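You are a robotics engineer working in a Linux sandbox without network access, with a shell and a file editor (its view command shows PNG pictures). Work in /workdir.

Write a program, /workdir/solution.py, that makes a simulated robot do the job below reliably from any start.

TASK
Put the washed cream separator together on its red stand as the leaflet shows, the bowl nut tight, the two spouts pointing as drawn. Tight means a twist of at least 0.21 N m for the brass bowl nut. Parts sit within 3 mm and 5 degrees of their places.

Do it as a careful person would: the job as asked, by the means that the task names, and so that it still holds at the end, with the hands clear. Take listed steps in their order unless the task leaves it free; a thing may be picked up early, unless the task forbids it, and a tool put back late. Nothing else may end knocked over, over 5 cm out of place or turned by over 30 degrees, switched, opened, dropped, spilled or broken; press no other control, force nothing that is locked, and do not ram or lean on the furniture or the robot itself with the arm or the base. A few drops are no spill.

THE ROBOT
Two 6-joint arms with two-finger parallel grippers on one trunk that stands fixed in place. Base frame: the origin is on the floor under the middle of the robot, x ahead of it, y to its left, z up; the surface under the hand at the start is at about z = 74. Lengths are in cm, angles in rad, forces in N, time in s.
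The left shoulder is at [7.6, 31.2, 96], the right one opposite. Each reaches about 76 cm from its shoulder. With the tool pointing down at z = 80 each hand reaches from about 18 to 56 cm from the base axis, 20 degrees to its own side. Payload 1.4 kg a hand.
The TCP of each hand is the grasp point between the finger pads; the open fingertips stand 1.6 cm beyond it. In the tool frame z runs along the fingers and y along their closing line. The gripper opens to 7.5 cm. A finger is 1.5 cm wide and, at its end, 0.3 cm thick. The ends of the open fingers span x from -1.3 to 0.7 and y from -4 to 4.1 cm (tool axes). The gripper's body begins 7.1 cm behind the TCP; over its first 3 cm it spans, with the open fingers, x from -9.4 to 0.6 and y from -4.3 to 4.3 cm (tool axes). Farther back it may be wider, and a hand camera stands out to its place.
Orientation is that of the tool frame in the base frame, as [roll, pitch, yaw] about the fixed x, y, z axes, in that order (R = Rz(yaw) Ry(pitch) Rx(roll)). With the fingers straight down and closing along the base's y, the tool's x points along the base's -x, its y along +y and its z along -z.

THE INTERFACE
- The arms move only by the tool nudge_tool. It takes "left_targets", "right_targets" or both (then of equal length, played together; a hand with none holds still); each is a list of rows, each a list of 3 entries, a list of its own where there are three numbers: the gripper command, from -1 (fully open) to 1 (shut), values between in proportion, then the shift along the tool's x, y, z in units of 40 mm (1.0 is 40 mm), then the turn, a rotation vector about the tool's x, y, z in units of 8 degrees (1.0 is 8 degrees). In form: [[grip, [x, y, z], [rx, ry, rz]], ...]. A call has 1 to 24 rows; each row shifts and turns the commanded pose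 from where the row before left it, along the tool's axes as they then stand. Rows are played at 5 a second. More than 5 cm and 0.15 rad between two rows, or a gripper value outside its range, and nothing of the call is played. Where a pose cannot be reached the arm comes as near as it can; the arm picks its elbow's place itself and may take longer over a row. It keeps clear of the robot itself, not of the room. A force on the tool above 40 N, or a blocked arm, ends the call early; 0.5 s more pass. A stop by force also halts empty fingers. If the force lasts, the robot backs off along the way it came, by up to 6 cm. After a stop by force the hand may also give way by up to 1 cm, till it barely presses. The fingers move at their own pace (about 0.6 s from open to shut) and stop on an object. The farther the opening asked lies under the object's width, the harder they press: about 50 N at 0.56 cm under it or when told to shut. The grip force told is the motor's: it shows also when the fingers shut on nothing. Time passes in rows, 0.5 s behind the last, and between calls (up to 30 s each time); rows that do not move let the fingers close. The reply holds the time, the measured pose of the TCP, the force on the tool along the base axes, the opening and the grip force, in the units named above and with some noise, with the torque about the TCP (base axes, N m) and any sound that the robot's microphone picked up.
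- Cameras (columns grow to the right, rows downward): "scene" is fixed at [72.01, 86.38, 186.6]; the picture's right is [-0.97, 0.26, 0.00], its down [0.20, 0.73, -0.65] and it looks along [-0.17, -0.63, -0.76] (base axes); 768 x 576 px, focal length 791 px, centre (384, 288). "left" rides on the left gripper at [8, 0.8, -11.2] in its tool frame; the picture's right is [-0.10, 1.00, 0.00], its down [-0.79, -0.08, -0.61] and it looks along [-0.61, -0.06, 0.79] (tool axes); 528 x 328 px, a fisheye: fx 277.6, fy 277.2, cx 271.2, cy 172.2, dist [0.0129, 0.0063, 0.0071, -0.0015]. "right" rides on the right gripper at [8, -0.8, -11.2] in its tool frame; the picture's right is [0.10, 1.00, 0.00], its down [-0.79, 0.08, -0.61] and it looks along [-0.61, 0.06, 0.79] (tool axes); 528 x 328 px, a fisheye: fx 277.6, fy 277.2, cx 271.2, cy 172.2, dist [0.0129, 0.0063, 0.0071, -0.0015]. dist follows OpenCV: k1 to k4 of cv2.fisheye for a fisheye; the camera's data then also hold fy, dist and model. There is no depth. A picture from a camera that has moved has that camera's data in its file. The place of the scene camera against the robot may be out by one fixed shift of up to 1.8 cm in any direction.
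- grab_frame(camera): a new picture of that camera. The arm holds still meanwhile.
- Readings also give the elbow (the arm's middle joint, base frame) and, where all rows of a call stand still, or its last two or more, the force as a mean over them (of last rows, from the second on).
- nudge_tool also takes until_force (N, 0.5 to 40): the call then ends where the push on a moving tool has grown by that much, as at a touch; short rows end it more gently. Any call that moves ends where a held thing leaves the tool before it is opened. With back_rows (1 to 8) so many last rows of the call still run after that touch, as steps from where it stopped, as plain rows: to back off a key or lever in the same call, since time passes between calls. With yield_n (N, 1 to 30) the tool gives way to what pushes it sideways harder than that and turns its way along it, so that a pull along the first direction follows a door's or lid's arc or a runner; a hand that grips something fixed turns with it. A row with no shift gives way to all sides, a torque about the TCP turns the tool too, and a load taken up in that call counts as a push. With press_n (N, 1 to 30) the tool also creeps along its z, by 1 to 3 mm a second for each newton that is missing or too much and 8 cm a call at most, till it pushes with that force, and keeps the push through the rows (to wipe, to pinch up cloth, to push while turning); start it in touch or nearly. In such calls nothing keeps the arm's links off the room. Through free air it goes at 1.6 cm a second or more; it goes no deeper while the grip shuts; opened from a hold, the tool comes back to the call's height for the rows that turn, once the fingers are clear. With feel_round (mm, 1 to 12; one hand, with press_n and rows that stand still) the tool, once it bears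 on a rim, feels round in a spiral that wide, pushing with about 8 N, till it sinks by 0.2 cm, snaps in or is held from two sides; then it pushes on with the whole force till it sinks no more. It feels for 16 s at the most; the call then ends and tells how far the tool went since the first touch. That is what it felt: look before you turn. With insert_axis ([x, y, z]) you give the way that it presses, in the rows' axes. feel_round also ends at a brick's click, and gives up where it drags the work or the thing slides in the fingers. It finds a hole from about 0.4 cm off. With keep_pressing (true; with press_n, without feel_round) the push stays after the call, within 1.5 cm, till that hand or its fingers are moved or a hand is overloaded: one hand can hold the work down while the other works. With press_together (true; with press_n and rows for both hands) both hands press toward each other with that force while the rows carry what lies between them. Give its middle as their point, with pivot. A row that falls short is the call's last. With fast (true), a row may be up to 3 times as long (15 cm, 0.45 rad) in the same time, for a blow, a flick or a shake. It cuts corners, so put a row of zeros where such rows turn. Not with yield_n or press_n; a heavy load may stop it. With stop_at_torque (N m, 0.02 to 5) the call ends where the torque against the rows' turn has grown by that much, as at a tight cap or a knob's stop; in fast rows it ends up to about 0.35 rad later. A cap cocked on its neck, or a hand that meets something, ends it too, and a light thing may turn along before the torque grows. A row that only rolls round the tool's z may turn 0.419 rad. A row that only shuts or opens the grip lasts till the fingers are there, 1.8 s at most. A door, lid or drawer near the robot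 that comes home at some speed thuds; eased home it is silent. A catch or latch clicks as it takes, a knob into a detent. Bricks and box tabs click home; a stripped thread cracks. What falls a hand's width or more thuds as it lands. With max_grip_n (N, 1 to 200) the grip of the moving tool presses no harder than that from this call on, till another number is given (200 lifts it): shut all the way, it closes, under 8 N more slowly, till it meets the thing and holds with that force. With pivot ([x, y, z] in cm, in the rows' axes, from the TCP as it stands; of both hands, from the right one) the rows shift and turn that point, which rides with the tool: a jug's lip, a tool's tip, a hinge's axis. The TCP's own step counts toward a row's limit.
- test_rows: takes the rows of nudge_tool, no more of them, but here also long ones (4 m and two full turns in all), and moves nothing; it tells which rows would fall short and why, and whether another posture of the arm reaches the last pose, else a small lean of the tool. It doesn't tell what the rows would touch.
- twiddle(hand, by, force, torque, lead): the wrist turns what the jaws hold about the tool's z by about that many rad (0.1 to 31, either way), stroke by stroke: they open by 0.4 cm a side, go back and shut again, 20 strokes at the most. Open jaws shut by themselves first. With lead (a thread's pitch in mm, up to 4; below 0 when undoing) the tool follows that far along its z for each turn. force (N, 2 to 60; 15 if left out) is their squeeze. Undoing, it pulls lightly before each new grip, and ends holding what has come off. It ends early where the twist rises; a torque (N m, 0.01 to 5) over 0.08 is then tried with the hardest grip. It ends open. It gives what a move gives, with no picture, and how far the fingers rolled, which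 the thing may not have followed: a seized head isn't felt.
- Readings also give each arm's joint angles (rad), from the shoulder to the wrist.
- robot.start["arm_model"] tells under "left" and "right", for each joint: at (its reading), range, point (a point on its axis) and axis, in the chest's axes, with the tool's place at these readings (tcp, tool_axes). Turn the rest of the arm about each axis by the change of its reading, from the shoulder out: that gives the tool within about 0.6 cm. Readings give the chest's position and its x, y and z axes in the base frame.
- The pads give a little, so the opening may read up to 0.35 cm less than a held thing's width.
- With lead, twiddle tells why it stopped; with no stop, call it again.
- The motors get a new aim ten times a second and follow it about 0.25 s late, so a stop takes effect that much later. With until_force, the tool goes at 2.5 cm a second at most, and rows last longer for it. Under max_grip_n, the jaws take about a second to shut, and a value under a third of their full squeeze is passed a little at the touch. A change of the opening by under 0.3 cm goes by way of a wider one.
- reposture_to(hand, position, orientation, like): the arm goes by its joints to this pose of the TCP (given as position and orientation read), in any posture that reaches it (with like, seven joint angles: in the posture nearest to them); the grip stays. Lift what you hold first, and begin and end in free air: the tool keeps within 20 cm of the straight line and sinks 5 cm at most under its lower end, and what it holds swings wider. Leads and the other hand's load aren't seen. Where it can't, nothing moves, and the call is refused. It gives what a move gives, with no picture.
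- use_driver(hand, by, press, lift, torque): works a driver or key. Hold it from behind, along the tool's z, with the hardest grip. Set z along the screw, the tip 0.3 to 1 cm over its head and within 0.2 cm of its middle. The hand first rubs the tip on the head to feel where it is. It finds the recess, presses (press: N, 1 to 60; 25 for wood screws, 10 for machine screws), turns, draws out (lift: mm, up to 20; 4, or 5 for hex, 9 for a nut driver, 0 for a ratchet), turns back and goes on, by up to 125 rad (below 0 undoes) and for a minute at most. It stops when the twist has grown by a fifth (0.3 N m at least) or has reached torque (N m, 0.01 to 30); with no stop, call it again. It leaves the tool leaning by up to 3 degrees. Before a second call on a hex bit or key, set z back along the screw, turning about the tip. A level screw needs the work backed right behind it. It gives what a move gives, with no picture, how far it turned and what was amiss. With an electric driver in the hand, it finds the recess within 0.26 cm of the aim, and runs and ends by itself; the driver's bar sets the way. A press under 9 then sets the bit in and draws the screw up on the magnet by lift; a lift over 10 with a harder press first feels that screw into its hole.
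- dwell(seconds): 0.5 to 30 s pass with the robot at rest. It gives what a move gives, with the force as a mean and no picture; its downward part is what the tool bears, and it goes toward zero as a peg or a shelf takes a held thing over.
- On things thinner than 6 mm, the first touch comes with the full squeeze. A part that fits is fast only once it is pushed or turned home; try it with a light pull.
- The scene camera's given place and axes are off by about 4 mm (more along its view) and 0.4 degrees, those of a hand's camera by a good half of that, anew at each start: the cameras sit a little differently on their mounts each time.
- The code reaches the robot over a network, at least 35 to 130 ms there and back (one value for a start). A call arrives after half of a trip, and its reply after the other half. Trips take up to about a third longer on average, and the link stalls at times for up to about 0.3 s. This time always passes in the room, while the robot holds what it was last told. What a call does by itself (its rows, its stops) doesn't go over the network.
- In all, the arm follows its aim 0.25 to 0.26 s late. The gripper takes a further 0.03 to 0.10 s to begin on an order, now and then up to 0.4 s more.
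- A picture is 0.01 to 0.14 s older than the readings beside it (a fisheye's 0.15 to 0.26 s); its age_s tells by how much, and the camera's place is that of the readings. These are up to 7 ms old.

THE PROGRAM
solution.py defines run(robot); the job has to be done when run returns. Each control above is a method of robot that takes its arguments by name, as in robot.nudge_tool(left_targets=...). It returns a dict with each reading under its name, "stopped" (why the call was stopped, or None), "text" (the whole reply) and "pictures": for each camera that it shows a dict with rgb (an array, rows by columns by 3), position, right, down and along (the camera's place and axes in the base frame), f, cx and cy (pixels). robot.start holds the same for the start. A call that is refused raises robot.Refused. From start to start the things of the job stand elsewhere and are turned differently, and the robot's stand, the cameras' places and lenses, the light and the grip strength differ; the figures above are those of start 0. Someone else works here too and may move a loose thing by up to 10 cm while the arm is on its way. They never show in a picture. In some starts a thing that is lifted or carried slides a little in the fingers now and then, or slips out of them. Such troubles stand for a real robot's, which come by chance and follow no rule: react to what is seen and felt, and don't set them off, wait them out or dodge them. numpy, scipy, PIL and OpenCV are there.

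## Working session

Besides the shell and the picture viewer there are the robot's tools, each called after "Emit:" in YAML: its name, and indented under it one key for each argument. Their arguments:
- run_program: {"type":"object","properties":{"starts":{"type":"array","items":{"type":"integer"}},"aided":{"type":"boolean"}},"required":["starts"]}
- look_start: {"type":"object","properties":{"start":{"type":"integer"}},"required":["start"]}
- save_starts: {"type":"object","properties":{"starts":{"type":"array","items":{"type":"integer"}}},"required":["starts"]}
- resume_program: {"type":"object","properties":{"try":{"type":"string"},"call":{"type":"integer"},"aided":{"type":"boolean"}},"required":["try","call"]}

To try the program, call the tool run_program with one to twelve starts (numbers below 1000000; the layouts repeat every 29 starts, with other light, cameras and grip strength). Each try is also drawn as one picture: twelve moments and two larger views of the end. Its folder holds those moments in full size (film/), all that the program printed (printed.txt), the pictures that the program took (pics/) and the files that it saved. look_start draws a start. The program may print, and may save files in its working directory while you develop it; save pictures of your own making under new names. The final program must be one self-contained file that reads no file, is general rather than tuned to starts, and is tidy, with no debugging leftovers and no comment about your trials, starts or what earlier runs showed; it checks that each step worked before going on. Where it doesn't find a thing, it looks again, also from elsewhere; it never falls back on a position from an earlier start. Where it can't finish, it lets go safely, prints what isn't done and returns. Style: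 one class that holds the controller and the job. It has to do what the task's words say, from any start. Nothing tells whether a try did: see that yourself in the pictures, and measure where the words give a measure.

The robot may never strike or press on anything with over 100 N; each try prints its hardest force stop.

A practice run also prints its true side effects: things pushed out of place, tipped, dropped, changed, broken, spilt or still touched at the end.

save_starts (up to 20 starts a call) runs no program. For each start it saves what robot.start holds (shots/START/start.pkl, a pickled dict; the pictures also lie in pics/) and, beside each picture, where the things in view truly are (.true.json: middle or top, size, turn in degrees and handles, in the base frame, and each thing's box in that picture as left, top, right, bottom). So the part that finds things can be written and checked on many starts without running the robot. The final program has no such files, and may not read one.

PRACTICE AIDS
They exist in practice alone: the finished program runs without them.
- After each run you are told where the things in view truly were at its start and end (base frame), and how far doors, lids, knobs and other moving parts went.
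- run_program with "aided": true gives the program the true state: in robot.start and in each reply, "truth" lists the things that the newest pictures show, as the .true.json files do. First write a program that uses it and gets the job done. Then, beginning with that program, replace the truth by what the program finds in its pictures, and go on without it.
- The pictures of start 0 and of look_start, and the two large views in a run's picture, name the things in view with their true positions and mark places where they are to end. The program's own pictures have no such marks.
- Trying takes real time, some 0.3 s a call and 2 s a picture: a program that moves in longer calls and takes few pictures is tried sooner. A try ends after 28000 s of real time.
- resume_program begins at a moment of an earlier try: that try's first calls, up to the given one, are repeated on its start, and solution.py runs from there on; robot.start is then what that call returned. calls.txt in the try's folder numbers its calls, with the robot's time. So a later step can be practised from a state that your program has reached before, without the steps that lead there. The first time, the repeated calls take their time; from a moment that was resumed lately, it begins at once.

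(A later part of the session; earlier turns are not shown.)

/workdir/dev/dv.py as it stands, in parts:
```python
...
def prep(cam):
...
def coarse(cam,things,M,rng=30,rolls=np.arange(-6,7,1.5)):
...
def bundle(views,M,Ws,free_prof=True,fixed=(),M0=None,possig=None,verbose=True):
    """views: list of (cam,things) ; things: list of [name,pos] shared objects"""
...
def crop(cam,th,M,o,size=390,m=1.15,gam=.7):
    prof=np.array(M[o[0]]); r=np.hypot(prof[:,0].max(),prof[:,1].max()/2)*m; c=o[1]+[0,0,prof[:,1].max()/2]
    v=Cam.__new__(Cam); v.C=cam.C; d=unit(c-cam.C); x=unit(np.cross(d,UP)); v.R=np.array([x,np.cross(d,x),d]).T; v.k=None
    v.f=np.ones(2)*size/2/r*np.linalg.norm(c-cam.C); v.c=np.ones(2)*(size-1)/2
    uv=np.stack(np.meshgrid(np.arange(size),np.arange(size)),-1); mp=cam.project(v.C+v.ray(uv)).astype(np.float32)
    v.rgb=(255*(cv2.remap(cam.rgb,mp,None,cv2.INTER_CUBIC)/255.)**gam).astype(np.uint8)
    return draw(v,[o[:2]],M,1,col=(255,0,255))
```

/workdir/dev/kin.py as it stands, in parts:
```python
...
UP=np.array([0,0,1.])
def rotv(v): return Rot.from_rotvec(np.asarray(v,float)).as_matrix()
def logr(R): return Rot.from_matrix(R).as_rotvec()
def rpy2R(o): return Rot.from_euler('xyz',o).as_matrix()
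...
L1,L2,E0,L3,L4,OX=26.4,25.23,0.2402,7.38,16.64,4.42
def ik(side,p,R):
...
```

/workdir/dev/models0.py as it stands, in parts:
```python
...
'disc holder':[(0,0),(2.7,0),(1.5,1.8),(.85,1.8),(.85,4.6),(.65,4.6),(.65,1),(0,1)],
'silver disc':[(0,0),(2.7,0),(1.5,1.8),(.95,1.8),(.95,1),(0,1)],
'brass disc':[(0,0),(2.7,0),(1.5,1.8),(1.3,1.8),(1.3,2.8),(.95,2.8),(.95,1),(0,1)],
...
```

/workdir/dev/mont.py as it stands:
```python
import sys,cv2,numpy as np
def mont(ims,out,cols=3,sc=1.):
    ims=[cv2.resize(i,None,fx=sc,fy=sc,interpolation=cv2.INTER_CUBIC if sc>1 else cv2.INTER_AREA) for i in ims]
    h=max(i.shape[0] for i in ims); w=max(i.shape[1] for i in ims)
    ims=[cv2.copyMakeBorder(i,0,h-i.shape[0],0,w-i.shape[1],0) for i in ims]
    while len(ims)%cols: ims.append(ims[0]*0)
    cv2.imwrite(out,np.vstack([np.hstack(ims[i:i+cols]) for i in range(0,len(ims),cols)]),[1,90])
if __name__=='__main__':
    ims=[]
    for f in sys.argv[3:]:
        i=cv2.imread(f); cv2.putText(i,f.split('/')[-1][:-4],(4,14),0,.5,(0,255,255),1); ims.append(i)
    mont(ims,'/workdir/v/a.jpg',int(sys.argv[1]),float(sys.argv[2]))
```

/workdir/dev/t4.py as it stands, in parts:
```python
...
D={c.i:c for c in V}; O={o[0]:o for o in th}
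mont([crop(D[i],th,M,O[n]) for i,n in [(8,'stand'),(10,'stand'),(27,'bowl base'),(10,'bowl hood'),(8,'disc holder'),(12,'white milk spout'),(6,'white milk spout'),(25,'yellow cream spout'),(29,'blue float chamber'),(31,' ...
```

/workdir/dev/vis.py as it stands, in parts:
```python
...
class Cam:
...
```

```bash
cd /workdir/dev; grep -v pic\  ../runs/005_start5/printed.txt | sed -n '21,48p' | cut -c1-130; cat > t5.py <<'E'
from dv import *
import copy
V,th,M=pickle.load(open('V2.pkl','rb'))
masks={c.side:c.mask for c in V}
M.update({'stand':[(0,0),(7,0),(7,.6),(6.5,.6),(6,6.6),(5.5,7),(5.45,7),(5.45,7.5),(5.05,7.5),(5.05,7),(1.4,7),(1.4,7.8),(.33,7.8),(.33,8.5),(0,8.6)],
'white milk spout':[(4.7,0),(5,0),(5,4.6),(5.8,4.6),(5.8,6.6),(5.48,6.6),(5.48,4.9),(4.25,4.9),(4.25,5.5),(3.95,5.5),(3.95,4.6),(4.7,4.6),(4.7,0)],
'blue float chamber':[(0,0),(5.28,0),(5.28,.6),(5.8,.6),(5.8,3.6),(5.48,3.6),(5.48,1),(3.1,1),(3.1,1.6),(2.8,1.6),(2.8,1),(0,1)],
'yellow cream spout':[(2.6,0),(5.28,0),(5.28,.6),(5.8,.6),(5.8,4),(5.48,4),(5.48,1),(2.88,1),(2.88,1.5),(2.6,1.5),(2.6,0)],
'milk tank':[(0,0),(5.28,0),(5.28,.6),(7.7,3.),(8.5,8.5),(8.25,8.5),(7.5,3.1),(5.3,.9),(1.08,.9),(1.08,2),(.66,2),(.66,.5),(0,.5)],
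'bowl hood':[(0,0),(3.2,0),(3.2,2.8),(1.7,5.2),(1.7,6),(.65,6),(.65,4),(0,4)],
'black sealing ring':[(2.9,0),(3.3,0),(3.3,.5),(2.9,.5),(2.9,0)]})
M={n:np.round(M[n],2) for n in M}
log=pickle.load(open('../runs/005_start5/log.pkl','rb'))
for i,l in enumerate(log[:121]):
    if l[0]=='grab_frame' and l[1]['camera']!='scene':
        c=Cam(l[2]['pictures'][l[1]['camera']]); c.side=l[1]['camera']; c.i=i+1000; c.C0=c.C.copy(); c.R0=c.R.copy(); c.rep=l[2]; prep(c); c.mask=masks[c.side]; 
        e=np.mean([logr(v.R0.T@v.R) for v in V[:14] if v.side==c.side],0); c.R=c.R@rotv(e); c.C=c.C+np.mean([v.C-v.C0 for v in V[:14] if v.side==c.side],0)
        V.append(c); print(round(coarse(c,[o[:2] for o in th],M,rolls=np.arange(-3,3.1,1.5)),2),end=' ')
ps={k:(1,1,.01) for k in ('stand','nut','plug')}
bundle([(c,th) for c in V],M,[8,6,5,4,3,3],False,M0=M,possig=ps)
pickle.dump((V,th,M),open('V3.pkl','wb'))
for c in V[14:]: print(c.i,c.side[0],(c.C-c.C0).round(2),np.degrees(logr(c.R0.T@c.R)).round(1),end=' | ')
E
time python3 t5.py
```

```text
42 go left t 49.4 cmd [48.  3. 90.] err [-0.04  0.07 -0.1 ] [ 0.1  0.4 -0.3] F [3.8, -2.3, -0.7] T [0.04, 0.07, -0.03] w 7.5 0.0 s
45 go left t 51.8 cmd [48.  3. 90.] err [0.08 0.17 0.07] [-0.1 -0.1  0.6] F [-4.0, 3.0, 0.2] T [0.02, -0.02, 0.05] w 7.5 0.1 stop 
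48 go left t 54.0 cmd [48.  3. 90.] err [ 0.13  0.02 -0.16] [0.2 0.4 0.5] F [3.8, -2.9, -0.1] T [0.04, 0.07, 0.07] w 7.5 0.1 stop 
51 go left t 56.2 cmd [48.  3. 90.] err [ 0.16 -0.11  0.09] [-0.3 -0.3 -0.1] F [-4.8, 2.7, -1.5] T [-0.03, -0.03, -0.03] w 7.5 0.0
54 go left t 58.5 cmd [48.  3. 90.] err [ 0.14 -0.07  0.03] [-0.   0.1 -0. ] F [-0.2, -0.1, 1.9] T [0.03, 0.03, -0.02] w 7.5 0.0 s
57 go left t 60.6 cmd [48.  3. 90.] err [ 0.1  -0.02 -0.28] [-0.1 -0.1 -0. ] F [-0.4, 0.5, -2.1] T [-0.06, -0.07, -0.02] w 7.5 0.1
60 go left t 62.8 cmd [48.  3. 90.] err [-0.02 -0.01 -0.13] [-0.2  0.2 -0.3] F [3.8, -1.6, 0.2] T [-0.01, 0.04, -0.03] w 7.5 0.1 s
63 go left t 65.0 cmd [48.  3. 90.] err [ 0.12 -0.02  0.  ] [ 0.2 -0.1  0.7] F [1.7, -1.4, 1.2] T [0.01, 0.03, 0.03] w 7.5 0.0 sto
66 go left t 67.2 cmd [48.  3. 90.] err [-0.01  0.07 -0.15] [0.3 0.4 0.2] F [3.4, -2.5, -1.4] T [0.03, 0.0, 0.02] w 7.5 0.1 stop N
69 go left t 69.5 cmd [48.  3. 90.] err [0.13 0.03 0.28] [-0.2 -0.3  0.2] F [-4.5, 2.1, -1.1] T [-0.04, -0.05, 0.03] w 7.5 0.1 sto
72 go left t 71.7 cmd [48.  3. 90.] err [0.05 0.07 0.01] [ 0.3 -0.1 -0.1] F [-0.1, 1.6, 0.5] T [0.05, 0.0, 0.0] w 7.5 0.0 stop Non
75 go left t 74.1 cmd [48.  3. 90.] err [-0.03 -0.05  0.  ] [-0.3  0.2  0.2] F [-2.1, 2.1, 0.1] T [-0.08, 0.0, -0.01] w 7.5 0.2 st
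77 go left t 75.1 cmd [48.    3.05 90.  ] err [-0.03 -0.11  0.  ] [-0.3  0.2  0.2] F [-1.4, 1.9, -0.6] T [-0.04, 0.0, 0.0] w 7.5 0
78 go left t 76.1 cmd [48.   3.1 90. ] err [ 0.02 -0.13  0.04] [-0.3  0.2  0.2] F [-1.4, 1.3, -2.0] T [-0.08, -0.01, -0.04] w 7.5 
79 go left t 77.1 cmd [48.    3.15 90.  ] err [ 0.1  -0.06  0.04] [-0.2  0.2  0.3] F [1.5, -1.5, 0.1] T [0.02, 0.0, 0.02] w 7.5 0.
80 go left t 78.1 cmd [48.   3.2 90. ] err [ 0.1  -0.1   0.04] [-0.2  0.2  0.3] F [1.6, -1.4, 0.0] T [-0.02, -0.03, 0.01] w 7.5 0.
81 go left t 79.1 cmd [48.    3.25 90.  ] err [ 0.13 -0.05  0.01] [-0.2  0.1  0.4] F [2.8, -2.0, 0.1] T [-0.01, 0.03, 0.03] w 7.5 
82 go left t 80.0 cmd [48.   3.3 90. ] err [ 0.02 -0.12  0.01] [-0.2  0.2  0.2] F [4.2, -3.0, -0.4] T [-0.04, 0.04, 0.01] w 7.5 0.
83 go left t 81.0 cmd [48.    3.35 90.  ] err [ 0.02 -0.17  0.01] [-0.2  0.2  0.2] F [3.2, -1.7, -0.4] T [-0.03, 0.0, 0.01] w 7.5 
84 go left t 82.0 cmd [48.05  3.35 90.  ] err [ 0.03 -0.04  0.03] [-0.2  0.2  0.2] F [3.0, -2.9, 0.1] T [-0.03, -0.01, 0.01] w 7.5
85 go left t 83.0 cmd [48.1   3.35 90.  ] err [ 0.02 -0.04  0.03] [-0.1  0.1  0.3] F [-3.1, 1.5, -0.9] T [-0.03, -0.01, 0.0] w 7.5
86 go left t 83.9 cmd [48.15  3.35 90.  ] err [-0.02 -0.04  0.03] [-0.1  0.1  0.3] F [-2.8, 1.8, -0.2] T [-0.05, 0.02, 0.05] w 7.5
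87 go left t 84.9 cmd [48.2   3.35 90.  ] err [-0.01 -0.08  0.08] [-0.1  0.1  0.3] F [-4.2, 2.2, -0.8] T [0.0, -0.02, 0.01] w 7.5 
88 go left t 85.9 cmd [48.25  3.35 90.  ] err [ 0.09 -0.07  0.04] [-0.2 -0.   0.4] F [-4.5, 1.2, 0.2] T [-0.05, 0.03, 0.04] w 7.5 
89 go left t 86.9 cmd [48.3   3.35 90.  ] err [ 0.04 -0.07  0.04] [-0.2 -0.   0.4] F [-3.9, 2.6, -0.9] T [-0.04, 0.02, 0.06] w 7.5
90 go left t 87.8 cmd [48.35  3.35 90.  ] err [ 0.   -0.07  0.04] [-0.2 -0.   0.4] F [-3.3, 1.4, -0.1] T [0.0, 0.01, 0.04] w 7.5 0
91 hop left t 90.6 cmd [36. 30. 98.] err [-0.04  0.09 -0.04] [-0.2 -0.   0.6] F [-4.5, 0.0, -1.7] T [-0.01, -0.03, 0.02] w 7.5 0.0
93 hop right t 95.4 cmd [ 35.4 -12.9  79. ] err [0.28 0.1  0.07] [ 0.3  0.3 -0.3] F [0.2, 0.1, 2.8] T [0.01, 0.07, -0.01] w 7.51 0
0.47 0.39 0.38 0.43 0.36 0.52 0.41 0.4 0.41 0.53 0.54 0.43 0.49 0.52 0.36 0.51 0.39 0.4 0.35 0.44 0.44 0.44 0.44 0.44 0.43 0.44 0.44 0.44 0.43 0.44 0.44 0.55 0.53 0.53 0.51 0.57 0.6 0.55 0.57 0.59 0.57 0.47 0.53 0.48 0.5 median px [0.44 0.48 0.57 0.51 0.29 0.31 0.51 0.26 0.36 0.27 0.34 0.45 0.33 0.4
 0.49 0.88 0.85 0.6  0.86 0.43 0.74 0.72 0.7  0.5  0.73 0.85 0.64 0.33
 0.95 0.31 0.85 0.89 0.95 0.6  0.56 0.59 0.56 0.56 0.6  0.69 0.64 0.64
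 0.61 0.56 0.57 0.45 0.44 0.38 0.44 0.55 0.25 0.35 0.49 0.25 0.45 0.37
 0.52 0.42 0.53]
1003 l [-0.46 -0.5  -0.38] [-4.9  0.2  4.1] | 1005 l [-0.82 -0.35 -0.67] [-6.5  0.5  4.1] | 1007 l [-0.76 -0.2  -1.01] [-6.7  0.3  3.1] | 1009 l [-0.7  -0.24 -0.27] [-5.9 -0.9  1.7] | 1011 l [-0.83 -0.36 -0.63] [-4.7  1.1  6.4] | 1013 l [-0.41 -0.57  0.29] [-4.7 -0.1  4. ] | 1015 l [-0.8  -0.28 -0.72] [-7.   0.2  4.3] | 1017 l [-0.79 -0.29 -0.64] [-5.3  2.4  4.7] | 1019 l [-0.9  -0.27 -0.59] [-6.9 -0.   4. ] | 1021 l [-0.58  0.27 -0.42] [-4.9  0.3  3.8] | 1023 l [-0.44  0.28 -0.2 ] [-9.   0.5  4.1] | 1025 l [-1.03  0.07 -0.75] [-2.3 -0.6  4.1] | 1027 l [-0.53 -0.22 -0.15] [-5.6  0.1  4.1] | 1029 l [-0.64  0.25 -0.69] [-5.3  0.3  3.9] | 1031 l [-0.77  0.03 -0.76] [-7.7  1.9  4.7] | 1033 l [-0.46  0.17 -0.63] [-5.4  0.2  4. ] | 1035 l [-0.53  0.15 -0.51] [-6.7  0.2  4.2] | 1037 l [-0.85 -0.47 -0.75] [-6.4  0.3  4.5] | 1039 l [-0.7  -0.37 -0.98] [-8.3  0.1  4.1] | 1043 l [-0.5  -0.4  -0.37] [-5.4  0.1  3.8] | 1046 l [-0.49 -0.45 -0.29] [-5.5 -0.   3.7] | 1049 l [-0.51 -0.48 -0.36] [-5.4 -0.1  3.8] | 1052 l [-0.46 -0.38 -0.28] [-5.5  0.1  3.7] | 1055 l [-0.46 -0.4  -0.31] [-5.5  0.1  3.8] | 1058 l [-0.48 -0.44 -0.37] [-5.5  0.1  3.8] | 1061 l [-0.48 -0.4  -0.41] [-5.5  0.1  3.8] | 1064 l [-0.55 -0.47 -0.44] [-5.6 -0.   3.7] | 1067 l [-0.55 -0.46 -0.4 ] [-5.4  0.1  3.8] | 1070 l [-0.45 -0.37 -0.37] [-5.6 -0.1  3.7] | 1073 l [-0.51 -0.46 -0.33] [-5.5 -0.1  3.9] | 1076 l [-0.5  -0.41 -0.27] [-5.5  0.2  3.7] | 1094 r [-0.04  0.05 -0.04] [-0.2 -0.8 -3.2] | 1096 r [ 0.07 -0.01 -0.03] [-0.2 -0.9 -2.7] | 1098 r [ 0.05  0.07 -0.13] [-0.2 -1.1 -3.3] | 1100 r [ 0.17  0.   -0.07] [-0.2 -0.8 -2.9] | 1102 r [0.   0.16 0.17] [ 0.3 -0.6 -2.7] | 1104 r [-0.15 -0.09 -0.1 ] [-0.2 -0.7 -3. ] | 1106 r [-0.13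 -0.1  -0.08] [-0.2 -0.5 -2.5] | 1108 r [0.06 0.1  0.  ] [ 0.1 -0.5 -2.9] | 1110 r [-0.01  0.39 -0.17] [-0.3 -0.4 -2.8] | 1112 r [0.07 0.44 0.  ] [ 0.5 -0.7 -2.8] | 1114 r [ 0.06  0.29 -0.18] [ 0.1 -0.7 -2.4] | 1116 r [0.13 0.41 0.01] [ 0.8 -1.  -2.6] | 1118 r [ 0.06  0.19 -0.06] [ 0.1 -0.6 -2.8] | 1120 r [0.2  0.15 0.08] [ 0.2 -0.7 -2.9] | 
real	1m4.743s
user	0m59.537s
sys	0m4.876s
```

```bash
cd /workdir/dev; cat >> dv.py <<'E'
from scipy.optimize import least_squares
def joints(side,p,R):
    """axes and points of the six joints"""
    s=1 if side=='left' else -1; q=ik(side,p,R)[0]; az=-s*q[0]; e=np.array([np.cos(az),np.sin(az),0]); n=np.cross(UP,e)
    b=np.array([6,30*s,96.]); a1=q[1]; a2=a1+q[3]-E0; a3=a1+q[3]+q[4]; d=lambda a:np.sin(a)*e+np.cos(a)*UP
    p2=b+2*e; p3=p2+L1*d(a1); p4=p3+L2*d(a2); p5=p4+L3*d(a3)
    return np.array([UP,n,n,n,np.cross(n,d(a3)),R[:,2]]),np.array([b,p2,p3,p4,p5,p5])
def errcols(c,flex=True):
    p=np.array(c.rep[c.side+'_position']); R=rpy2R(c.rep[c.side+'_orientation']); A,P=joints(c.side,p,R)
    Jq=np.hstack([np.cross(A,c.C0-P),A]).T
    ms=[(1,(P[1]+P[2])/2,1.2),(2,(P[2]+P[3])/2,.9),(3,P[4],.4),(5,P[4]+7*R[:,2],.7)]
    tau=np.array([sum(np.cross(x-P[j],[0,0,-9.81*m])@A[j]/100 for k,x,m in ms if k>=j) for j in range(6)])
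    Z=np.zeros((3,3)); mount=np.block([[c.R0,Z],[Z,c.R0]])
    return np.hstack([Jq,Jq[:,1:5]*tau[1:5],mount])
E
cat > t6.py <<'E'
from dv import *
import copy
np.set_printoptions(suppress=True,linewidth=200)
V,th,M=pickle.load(open('V3.pkl','rb'))
def fit(say):
  for s in ('left','right'):
    cs=[c for c in V if c.side==s]; A=np.array([errcols(c) for c in cs]); y=np.array([np.r_[c.C-c.C0,logr(c.R@c.R0.T)] for c in cs])
    sg=np.r_[[.1]*3,[.004]*3]; pr=np.r_[[.05]*6,[.005,.005,.02,.02],[.2]*3,[.005]*3]
    x=least_squares(lambda x:np.r_[((A@x-y)/sg).ravel(),x/pr],np.zeros(16),loss='cauchy').x
    print(s,np.degrees(x[:10]).round(2),x[10:13].round(2),np.degrees(x[13:]).round(2))
    for c,a,b in zip(cs,A,y):
        e=a@x
        if say: print(c.i,(b-e)[:3].round(2),np.degrees(b-e)[3:].round(1),end='|')
        else: c.C=c.C0+e[:3]; c.R=rotv(e[3:])@c.R0
fit(False)
V=[c for c in V if not 1044<c.i<1080]
ps={k:(1,1,.01) for k in ('stand','nut','plug')}; M0=copy.deepcopy(M)
bundle([(c,th) for c in V],M,[4,3],False,M0=M,possig=ps)
bundle([(c,th) for c in V],M,[5,4,3,3,2.5,2,2],True,M0=M0,possig=ps)
fit(True); print()
for n in M: print(repr(n)+':',[tuple(x) for x in np.round(M[n],2).tolist()],',')
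for o in th[-3:]: print(o)
pickle.dump((V,th,M),open('V4.pkl','wb'))
D={c.i:c for c in V}; O={o[0]:o for o in th}
mont([crop(D[i],th,M,O[n],520) for i,n in [(1003,'stand'),(1118,'stand'),(1019,'bowl hood'),(1021,'white milk spout'),(1110,'blue float chamber'),(1116,'milk tank'),(1106,'yellow cream spout'),(1100,'disc holder'),(1031,'silver disc')]],'../v/a.jpg',3)
E
time python3 t6.py
```

```text
Traceback (most recent call last):
  File "/workdir/dev/t6.py", line 15, in <module>
    fit(False)
    ~~~^^^^^^^
  File "/workdir/dev/t6.py", line 7, in fit
    cs=[c for c in V if c.side==s]; A=np.array([errcols(c) for c in cs]); y=np.array([np.r_[c.C-c.C0,logr(c.R@c.R0.T)] for c in cs])
                                                ~~~~~~~^^^
  File "/workdir/dev/dv.py", line 132, in errcols
    p=np.array(c.rep[c.side+'_position']); R=rpy2R(c.rep[c.side+'_orientation']); A,P=joints(c.side,p,R)
               ~~~~~^^^^^^^^^^^^^^^^^^^^
KeyError: 'left_position'

real	0m2.591s
user	0m1.316s
sys	0m1.375s
```

View /workdir/v/a.jpg

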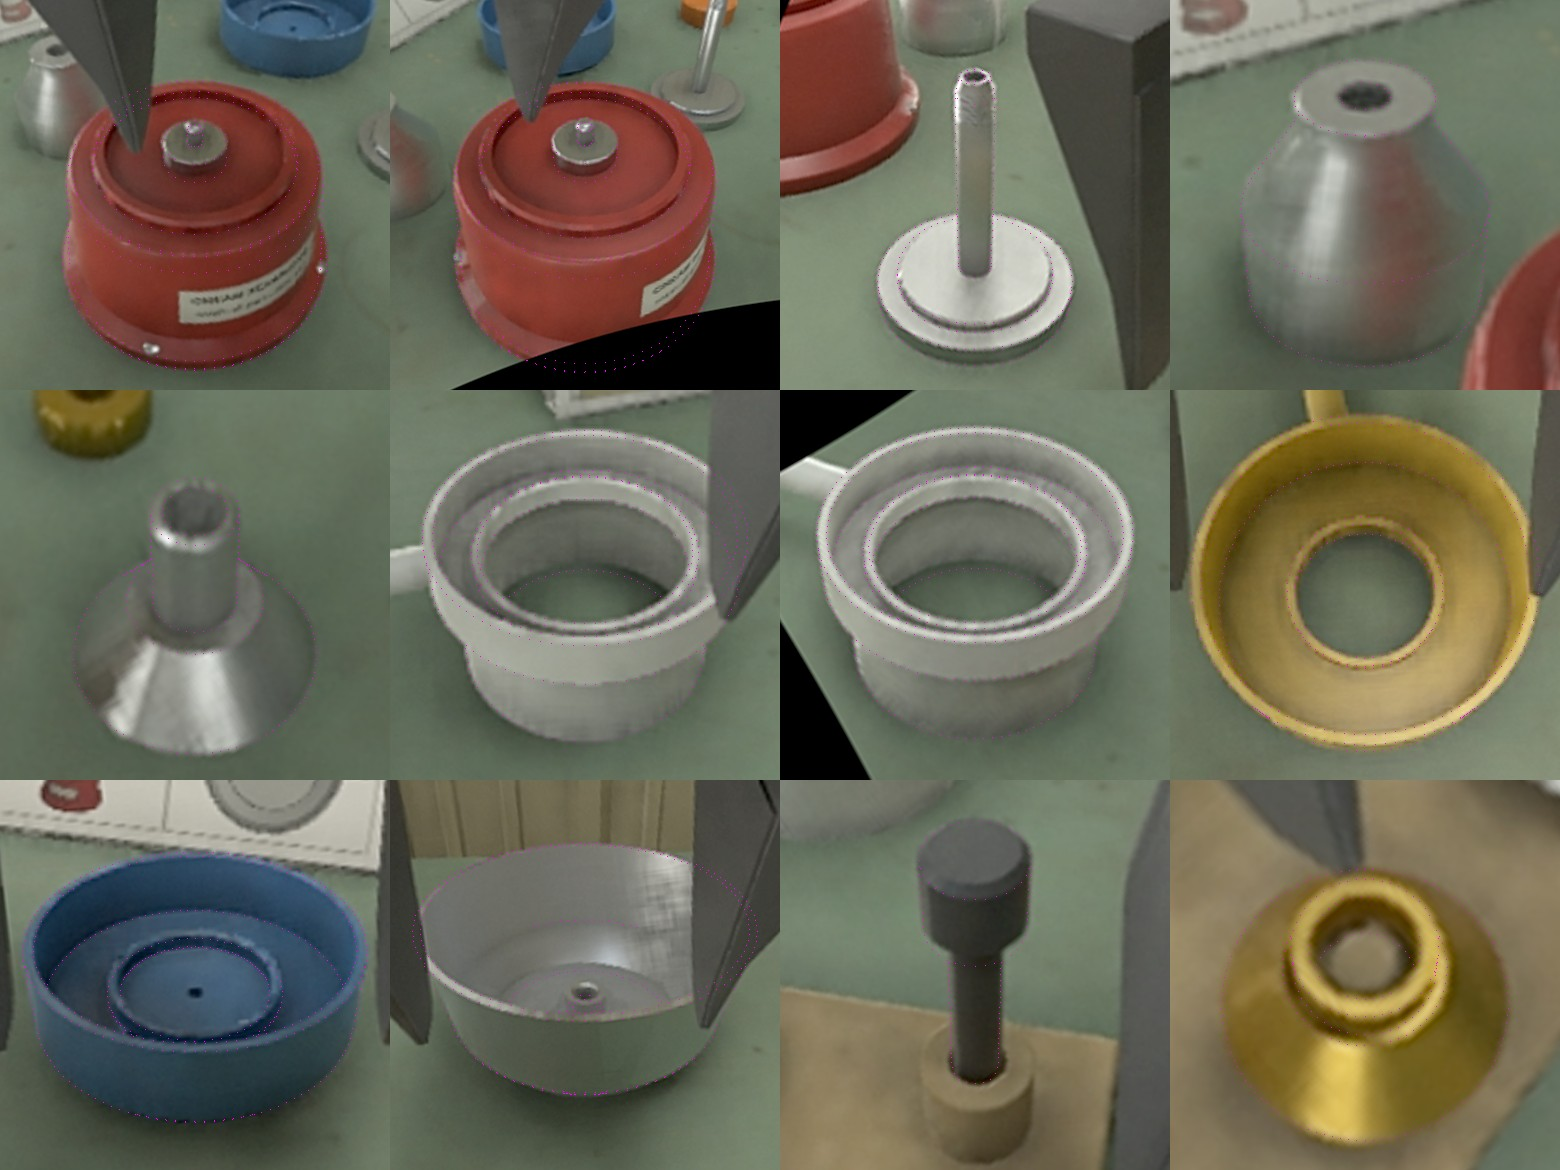

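```bash
cd /workdir/dev; python3 - <<'E'
from dv import *
np.set_printoptions(suppress=True,linewidth=200)
V,th,M=pickle.load(open('V3.pkl','rb'))
L={0:pickle.load(open('../runs/004_start5/log.pkl','rb')),1:pickle.load(open('../runs/005_start5/log.pkl','rb'))}
print(V[0].rep.keys(), V[0].rep['text'])
for c in V: c.rep=L[c.i//1000][c.i%1000-1][2]
for s in ('left','right'):
    a=[];b=[]
    for c in V:
        if c.side==s:
            p=np.array(c.rep[s+'_position']); R=rpy2R(c.rep[s+'_orientation']); a.append(R.T@(c.C0-p)); b.append(R.T@c.R0)
    print(np.median(a,0).round(3),np.std(a,0).round(3),np.median(b,0).T.round(4),np.std(b,0).max())
pickle.dump((V,th,M),open('V3.pkl','wb'))
E
time python3 t6.py
```

```text
dict_keys(['stopped', 'text', 'taken', 'truth', 'pictures']) taken
[  7.881   0.808 -11.201] [0.02  0.019 0.03 ] [[-0.0973  0.9953  0.002 ]
 [-0.7866 -0.0757 -0.6128]
 [-0.6097 -0.0615  0.7902]] 0.0008796854887822478
[  7.979  -0.761 -11.198] [0.015 0.02  0.023] [[ 0.0971  0.9953  0.0017]
 [-0.7877  0.0778 -0.6111]
 [-0.6083  0.0578  0.7915]] 0.000814401472000267
left [-0.48 -4.11  4.43 -7.01  0.61 -1.    0.06  0.33 -0.66  0.53] [-0.04 -0.09 -0.03] [-0.07  0.01  4.49]
right [ 0.9  -0.91  0.36 -0.45  2.71 -1.01  0.06  0.02  0.35  0.02] [ 0.07 -0.08  0.19] [ 0.08  0.02 -0.03]
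median px [0.92 0.61 1.19 1.05 0.99 1.04 0.94 0.91 0.35 0.49 0.94 0.45 0.34 0.67 0.81 0.74 0.84 1.04 1.01 0.6  0.66 0.9  1.14 1.08 1.11 1.19 1.04 1.02 1.05 1.04 1.13 1.03 1.04 0.52 0.53 0.51 0.6  0.66 0.52
 0.67 0.78 0.53 0.83 0.56 0.52 0.52 0.58 0.81]
median px [0.37 0.41 0.8  0.76 0.3  0.78 0.82 0.17 0.25 0.2  0.4  0.3  0.22 0.31 0.39 0.44 0.48 0.56 0.55 0.32 0.46 0.57 0.69 0.76 0.87 0.95 0.8  0.74 0.83 0.82 0.94 0.82 0.76 0.4  0.31 0.37 0.3  0.36 0.34
 0.2  0.27 0.35 0.22 0.29 0.31 0.18 0.41 0.42]
left [-0.62 -6.38  5.76 -6.6  -2.09  2.37  0.24 -0.05  0.39  0.27] [-1.06 -0.44  0.44] [0.12 0.19 0.21]
6 [-0.1  -0.19 -0.15] [0.1 0.1 0.1]|8 [ 0.11 -0.27 -0.03] [0.2 0.2 0. ]|10 [0.09 0.17 0.15] [-0.1  0.5 -0.1]|12 [-0.1   0.07  0.07] [0.  0.1 0.3]|14 [ 0.35 -0.02 -0.02] [-0.  -0.1  0. ]|16 [-0.   -0.18  0.05] [ 0.3 -0.2  0.6]|18 [ 0.59 -0.24  0.14] [-0.1  0.9  0.3]|1003 [-0.11 -0.01 -0.01] [ 0.3 -0.1  0.1]|1005 [ 0.07 -0.   -0.03] [ 0.3  0.  -0. ]|1007 [ 0.11 -0.05 -0.01] [ 0.3  0.  -0.2]|1009 [-0.5   0.17 -0.06] [ 0.   0.1 -0.1]|1011 [ 0.31 -0.25  0.04] [ 0.1 -0.2  0. ]|1013 [ 0.03 -0.09  0.3 ] [ 0.5  0.2 -0.2]|1015 [ 0.04 -0.05  0.02] [ 0.2 -0.1 -0.1]|1017 [ 0.15 -0.35  0.16] [-0.1 -0.2  0. ]|1019 [ 0.01  0.12 -0.08] [ 0.  -0.  -0.6]|1021 [-0.04 -0.02 -0.09] [ 0.2 -0.4  0. ]|1023 [ 0.04 -0.03  0.23] [ 0.1 -0.2  0.1]|1025 [-0.1   0.21 -0.41] [-0.5 -1.3 -0.1]|1027 [-0.05  0.31 -0.3 ] [-0.6  0.  -0. ]|1029 [-0.12 -0.07 -0.02] [ 0.1 -0.3  0.5]|1031 [-0.18 -0.1  -0.1 ] [-0.1 -0.3  0.2]|1033 [-0.04 -0.03 -0.04] [-0.3  0.   0.2]|1035 [-0.34  0.01 -0.02] [ 0. -0.  0.]|1037 [0.24 0.29 0.23] [-0.2  0.7 -0.6]|1039 [0.05 0.07 0.16] [ 0.3  0.1 -0.2]|1043 [-0.   -0.03  0.05] [ 0.3  0.  -0.1]|right [ 0.91 -0.63 -0.02 -0.75  2.7  -0.95  0.03  0.14  0.37 -0.26] [ 0.13 -0.06  0.15] [ 0.1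   0.01 -0.06]
21 [0.06 0.18 0.01] [-0.1 -0.2  0.1]|23 [ 0.01 -0.01  0.  ] [-0.  0. -0.]|25 [-0.11 -0.   -0.08] [ 0.5 -0.2 -0. ]|27 [-0.13  0.19  0.26] [ 0.1  0.3 -0. ]|29 [-0.02 -0.01  0.04] [0.1 0.1 0.1]|31 [-0.08 -0.04  0.  ] [ 0.3  0.1 -0. ]|33 [0.05 0.11 0.  ] [-0.2 -0.2  0.1]|1094 [-0.01  0.04  0.03] [-0.1 -0.   0.1]|1096 [ 0.05 -0.   -0.06] [-0.  -0.1 -0.2]|1098 [0.1  0.04 0.01] [-0.2 -0.2 -0.1]|1100 [ 0.18  0.   -0.07] [-0.2 -0.3 -0.1]|1102 [0.03 0.01 0.06] [ 0.1 -0.   0.1]|1104 [-0.17  0.03  0.  ] [ 0.4  0.  -0.1]|1106 [-0.13  0.1  -0.09] [ 0.3 -0.1  0.1]|1108 [-0.03 -0.01 -0.03] [ 0.1 -0.   0. ]|1110 [-0.01  0.03  0.02] [0.1 0.  0.4]|1112 [ 0.    0.1  -0.01] [-0.   0.1  0.1]|1114 [-0.04 -0.09  0.01] [ 0.2  0.  -0.1]|1116 [-0.03 -0.04 -0.08] [ 0.2  0.1 -0. ]|1118 [0.19 0.02 0.04] [-0.1 -0.1 -0. ]|1120 [0.06 0.07 0.  ] [-0.2 -0.3 -0.3]|
'stand': [(0.0, 0.0), (6.95, 0.0), (6.94, 0.77), (6.68, 0.61), (5.78, 6.62), (5.53, 6.94), (5.5, 6.93), (5.42, 7.5), (4.98, 7.53), (4.99, 7.18), (1.38, 7.11), (1.38, 7.79), (0.32, 7.81), (0.28, 8.64), (0.0, 8.6)] ,
'bowl base': [(0.0, -0.0), (3.5, -0.0), (3.51, 0.79), (2.8, 0.79), (2.71, 1.14), (0.58, 1.17), (0.59, 8.27), (0.34, 8.8), (0.3, 8.8), (0.3, 7.0), (0.0, 7.0)] ,
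'black sealing ring': [(2.99, 0.0), (3.28, 0.0), (3.3, 0.5), (2.85, 0.5), (2.99, 0.0)] ,
'disc holder': [(0.0, -0.0), (2.69, -0.0), (1.44, 1.8), (0.91, 1.81), (0.82, 4.6), (0.63, 4.6), (0.63, 1.0), (0.0, 1.0)] ,
'silver disc': [(0.0, -0.0), (2.69, -0.0), (1.44, 1.8), (0.93, 1.8), (1.13, 0.99), (0.0, 1.0)] ,
'brass disc': [(0.0, 0.0), (2.67, 0.0), (1.43, 1.81), (1.23, 1.81), (1.24, 2.8), (0.93, 2.8), (0.93, 0.97), (0.0, 0.97)] ,
'bowl hood': [(0.0, 0.0), (3.15, 0.0), (3.18, 2.77), (1.68, 5.24), (1.69, 6.0), (0.6, 6.0), (0.6, 4.0), (0.0, 4.0)] ,
'white milk spout': [(4.8, 0.0), (5.01, 0.0), (5.02, 4.61), (5.81, 4.61), (5.81, 6.6), (5.46, 6.6), (5.44, 4.87), (4.22, 4.87), (4.23, 5.48), (4.0, 5.53), (3.98, 4.53), (4.7, 4.53), (4.8, 0.0)] ,
'yellow cream spout': [(2.78, -0.0), (5.17, 0.0), (5.18, 0.65), (5.77, 0.65), (5.79, 4.0), (5.47, 4.0), (5.49, 0.9), (2.88, 0.9), (2.88, 1.47), (2.58, 1.49), (2.78, -0.0)] ,
'blue float chamber': [(0.0, 0.0), (5.24, 0.0), (5.24, 0.64), (5.76, 0.64), (5.79, 3.59), (5.47, 3.61), (5.47, 1.02), (3.09, 1.01), (3.1, 1.69), (2.8, 1.57), (2.79, 1.02), (0.0, 1.02)] ,
'orange float': [(0.0, 0.0), (2.37, 0.0), (2.6, 1.99), (0.0, 2.0)] ,
'milk tank': [(0.0, 0.0), (5.2, 0.0), (5.28, 0.34), (7.46, 2.74), (8.6, 8.48), (8.28, 8.52), (7.46, 2.75), (5.62, 1.06), (1.19, 1.06), (1.19, 1.87), (0.69, 1.87), (0.68, 0.5), (0.0, 0.5)] ,
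'nut': [(0.0, 0.0), (1.44, 0.0), (1.41, 1.25), (0.62, 1.26), (0.63, 0.09), (0.0, 0.09)] ,
'plug': [(0.0, -0.0), (0.57, -0.0), (0.5, 5.19), (1.06, 5.19), (1.02, 7.04), (0.0, 7.09)] ,
['stand', array([47.98022946,  2.93553333, 74.02249663]), array([48.15,  3.07, 74.  ])]
['nut', array([ 35.45142752, -12.87641712,  74.01051717]), array([ 35.43, -12.95,  74.  ])]
['plug', array([39.25294711, 15.8271436 , 78.09302635]), array([39.15, 15.85, 78.1 ])]
real	0m34.375s
user	0m31.230s
sys	0m2.944s
```

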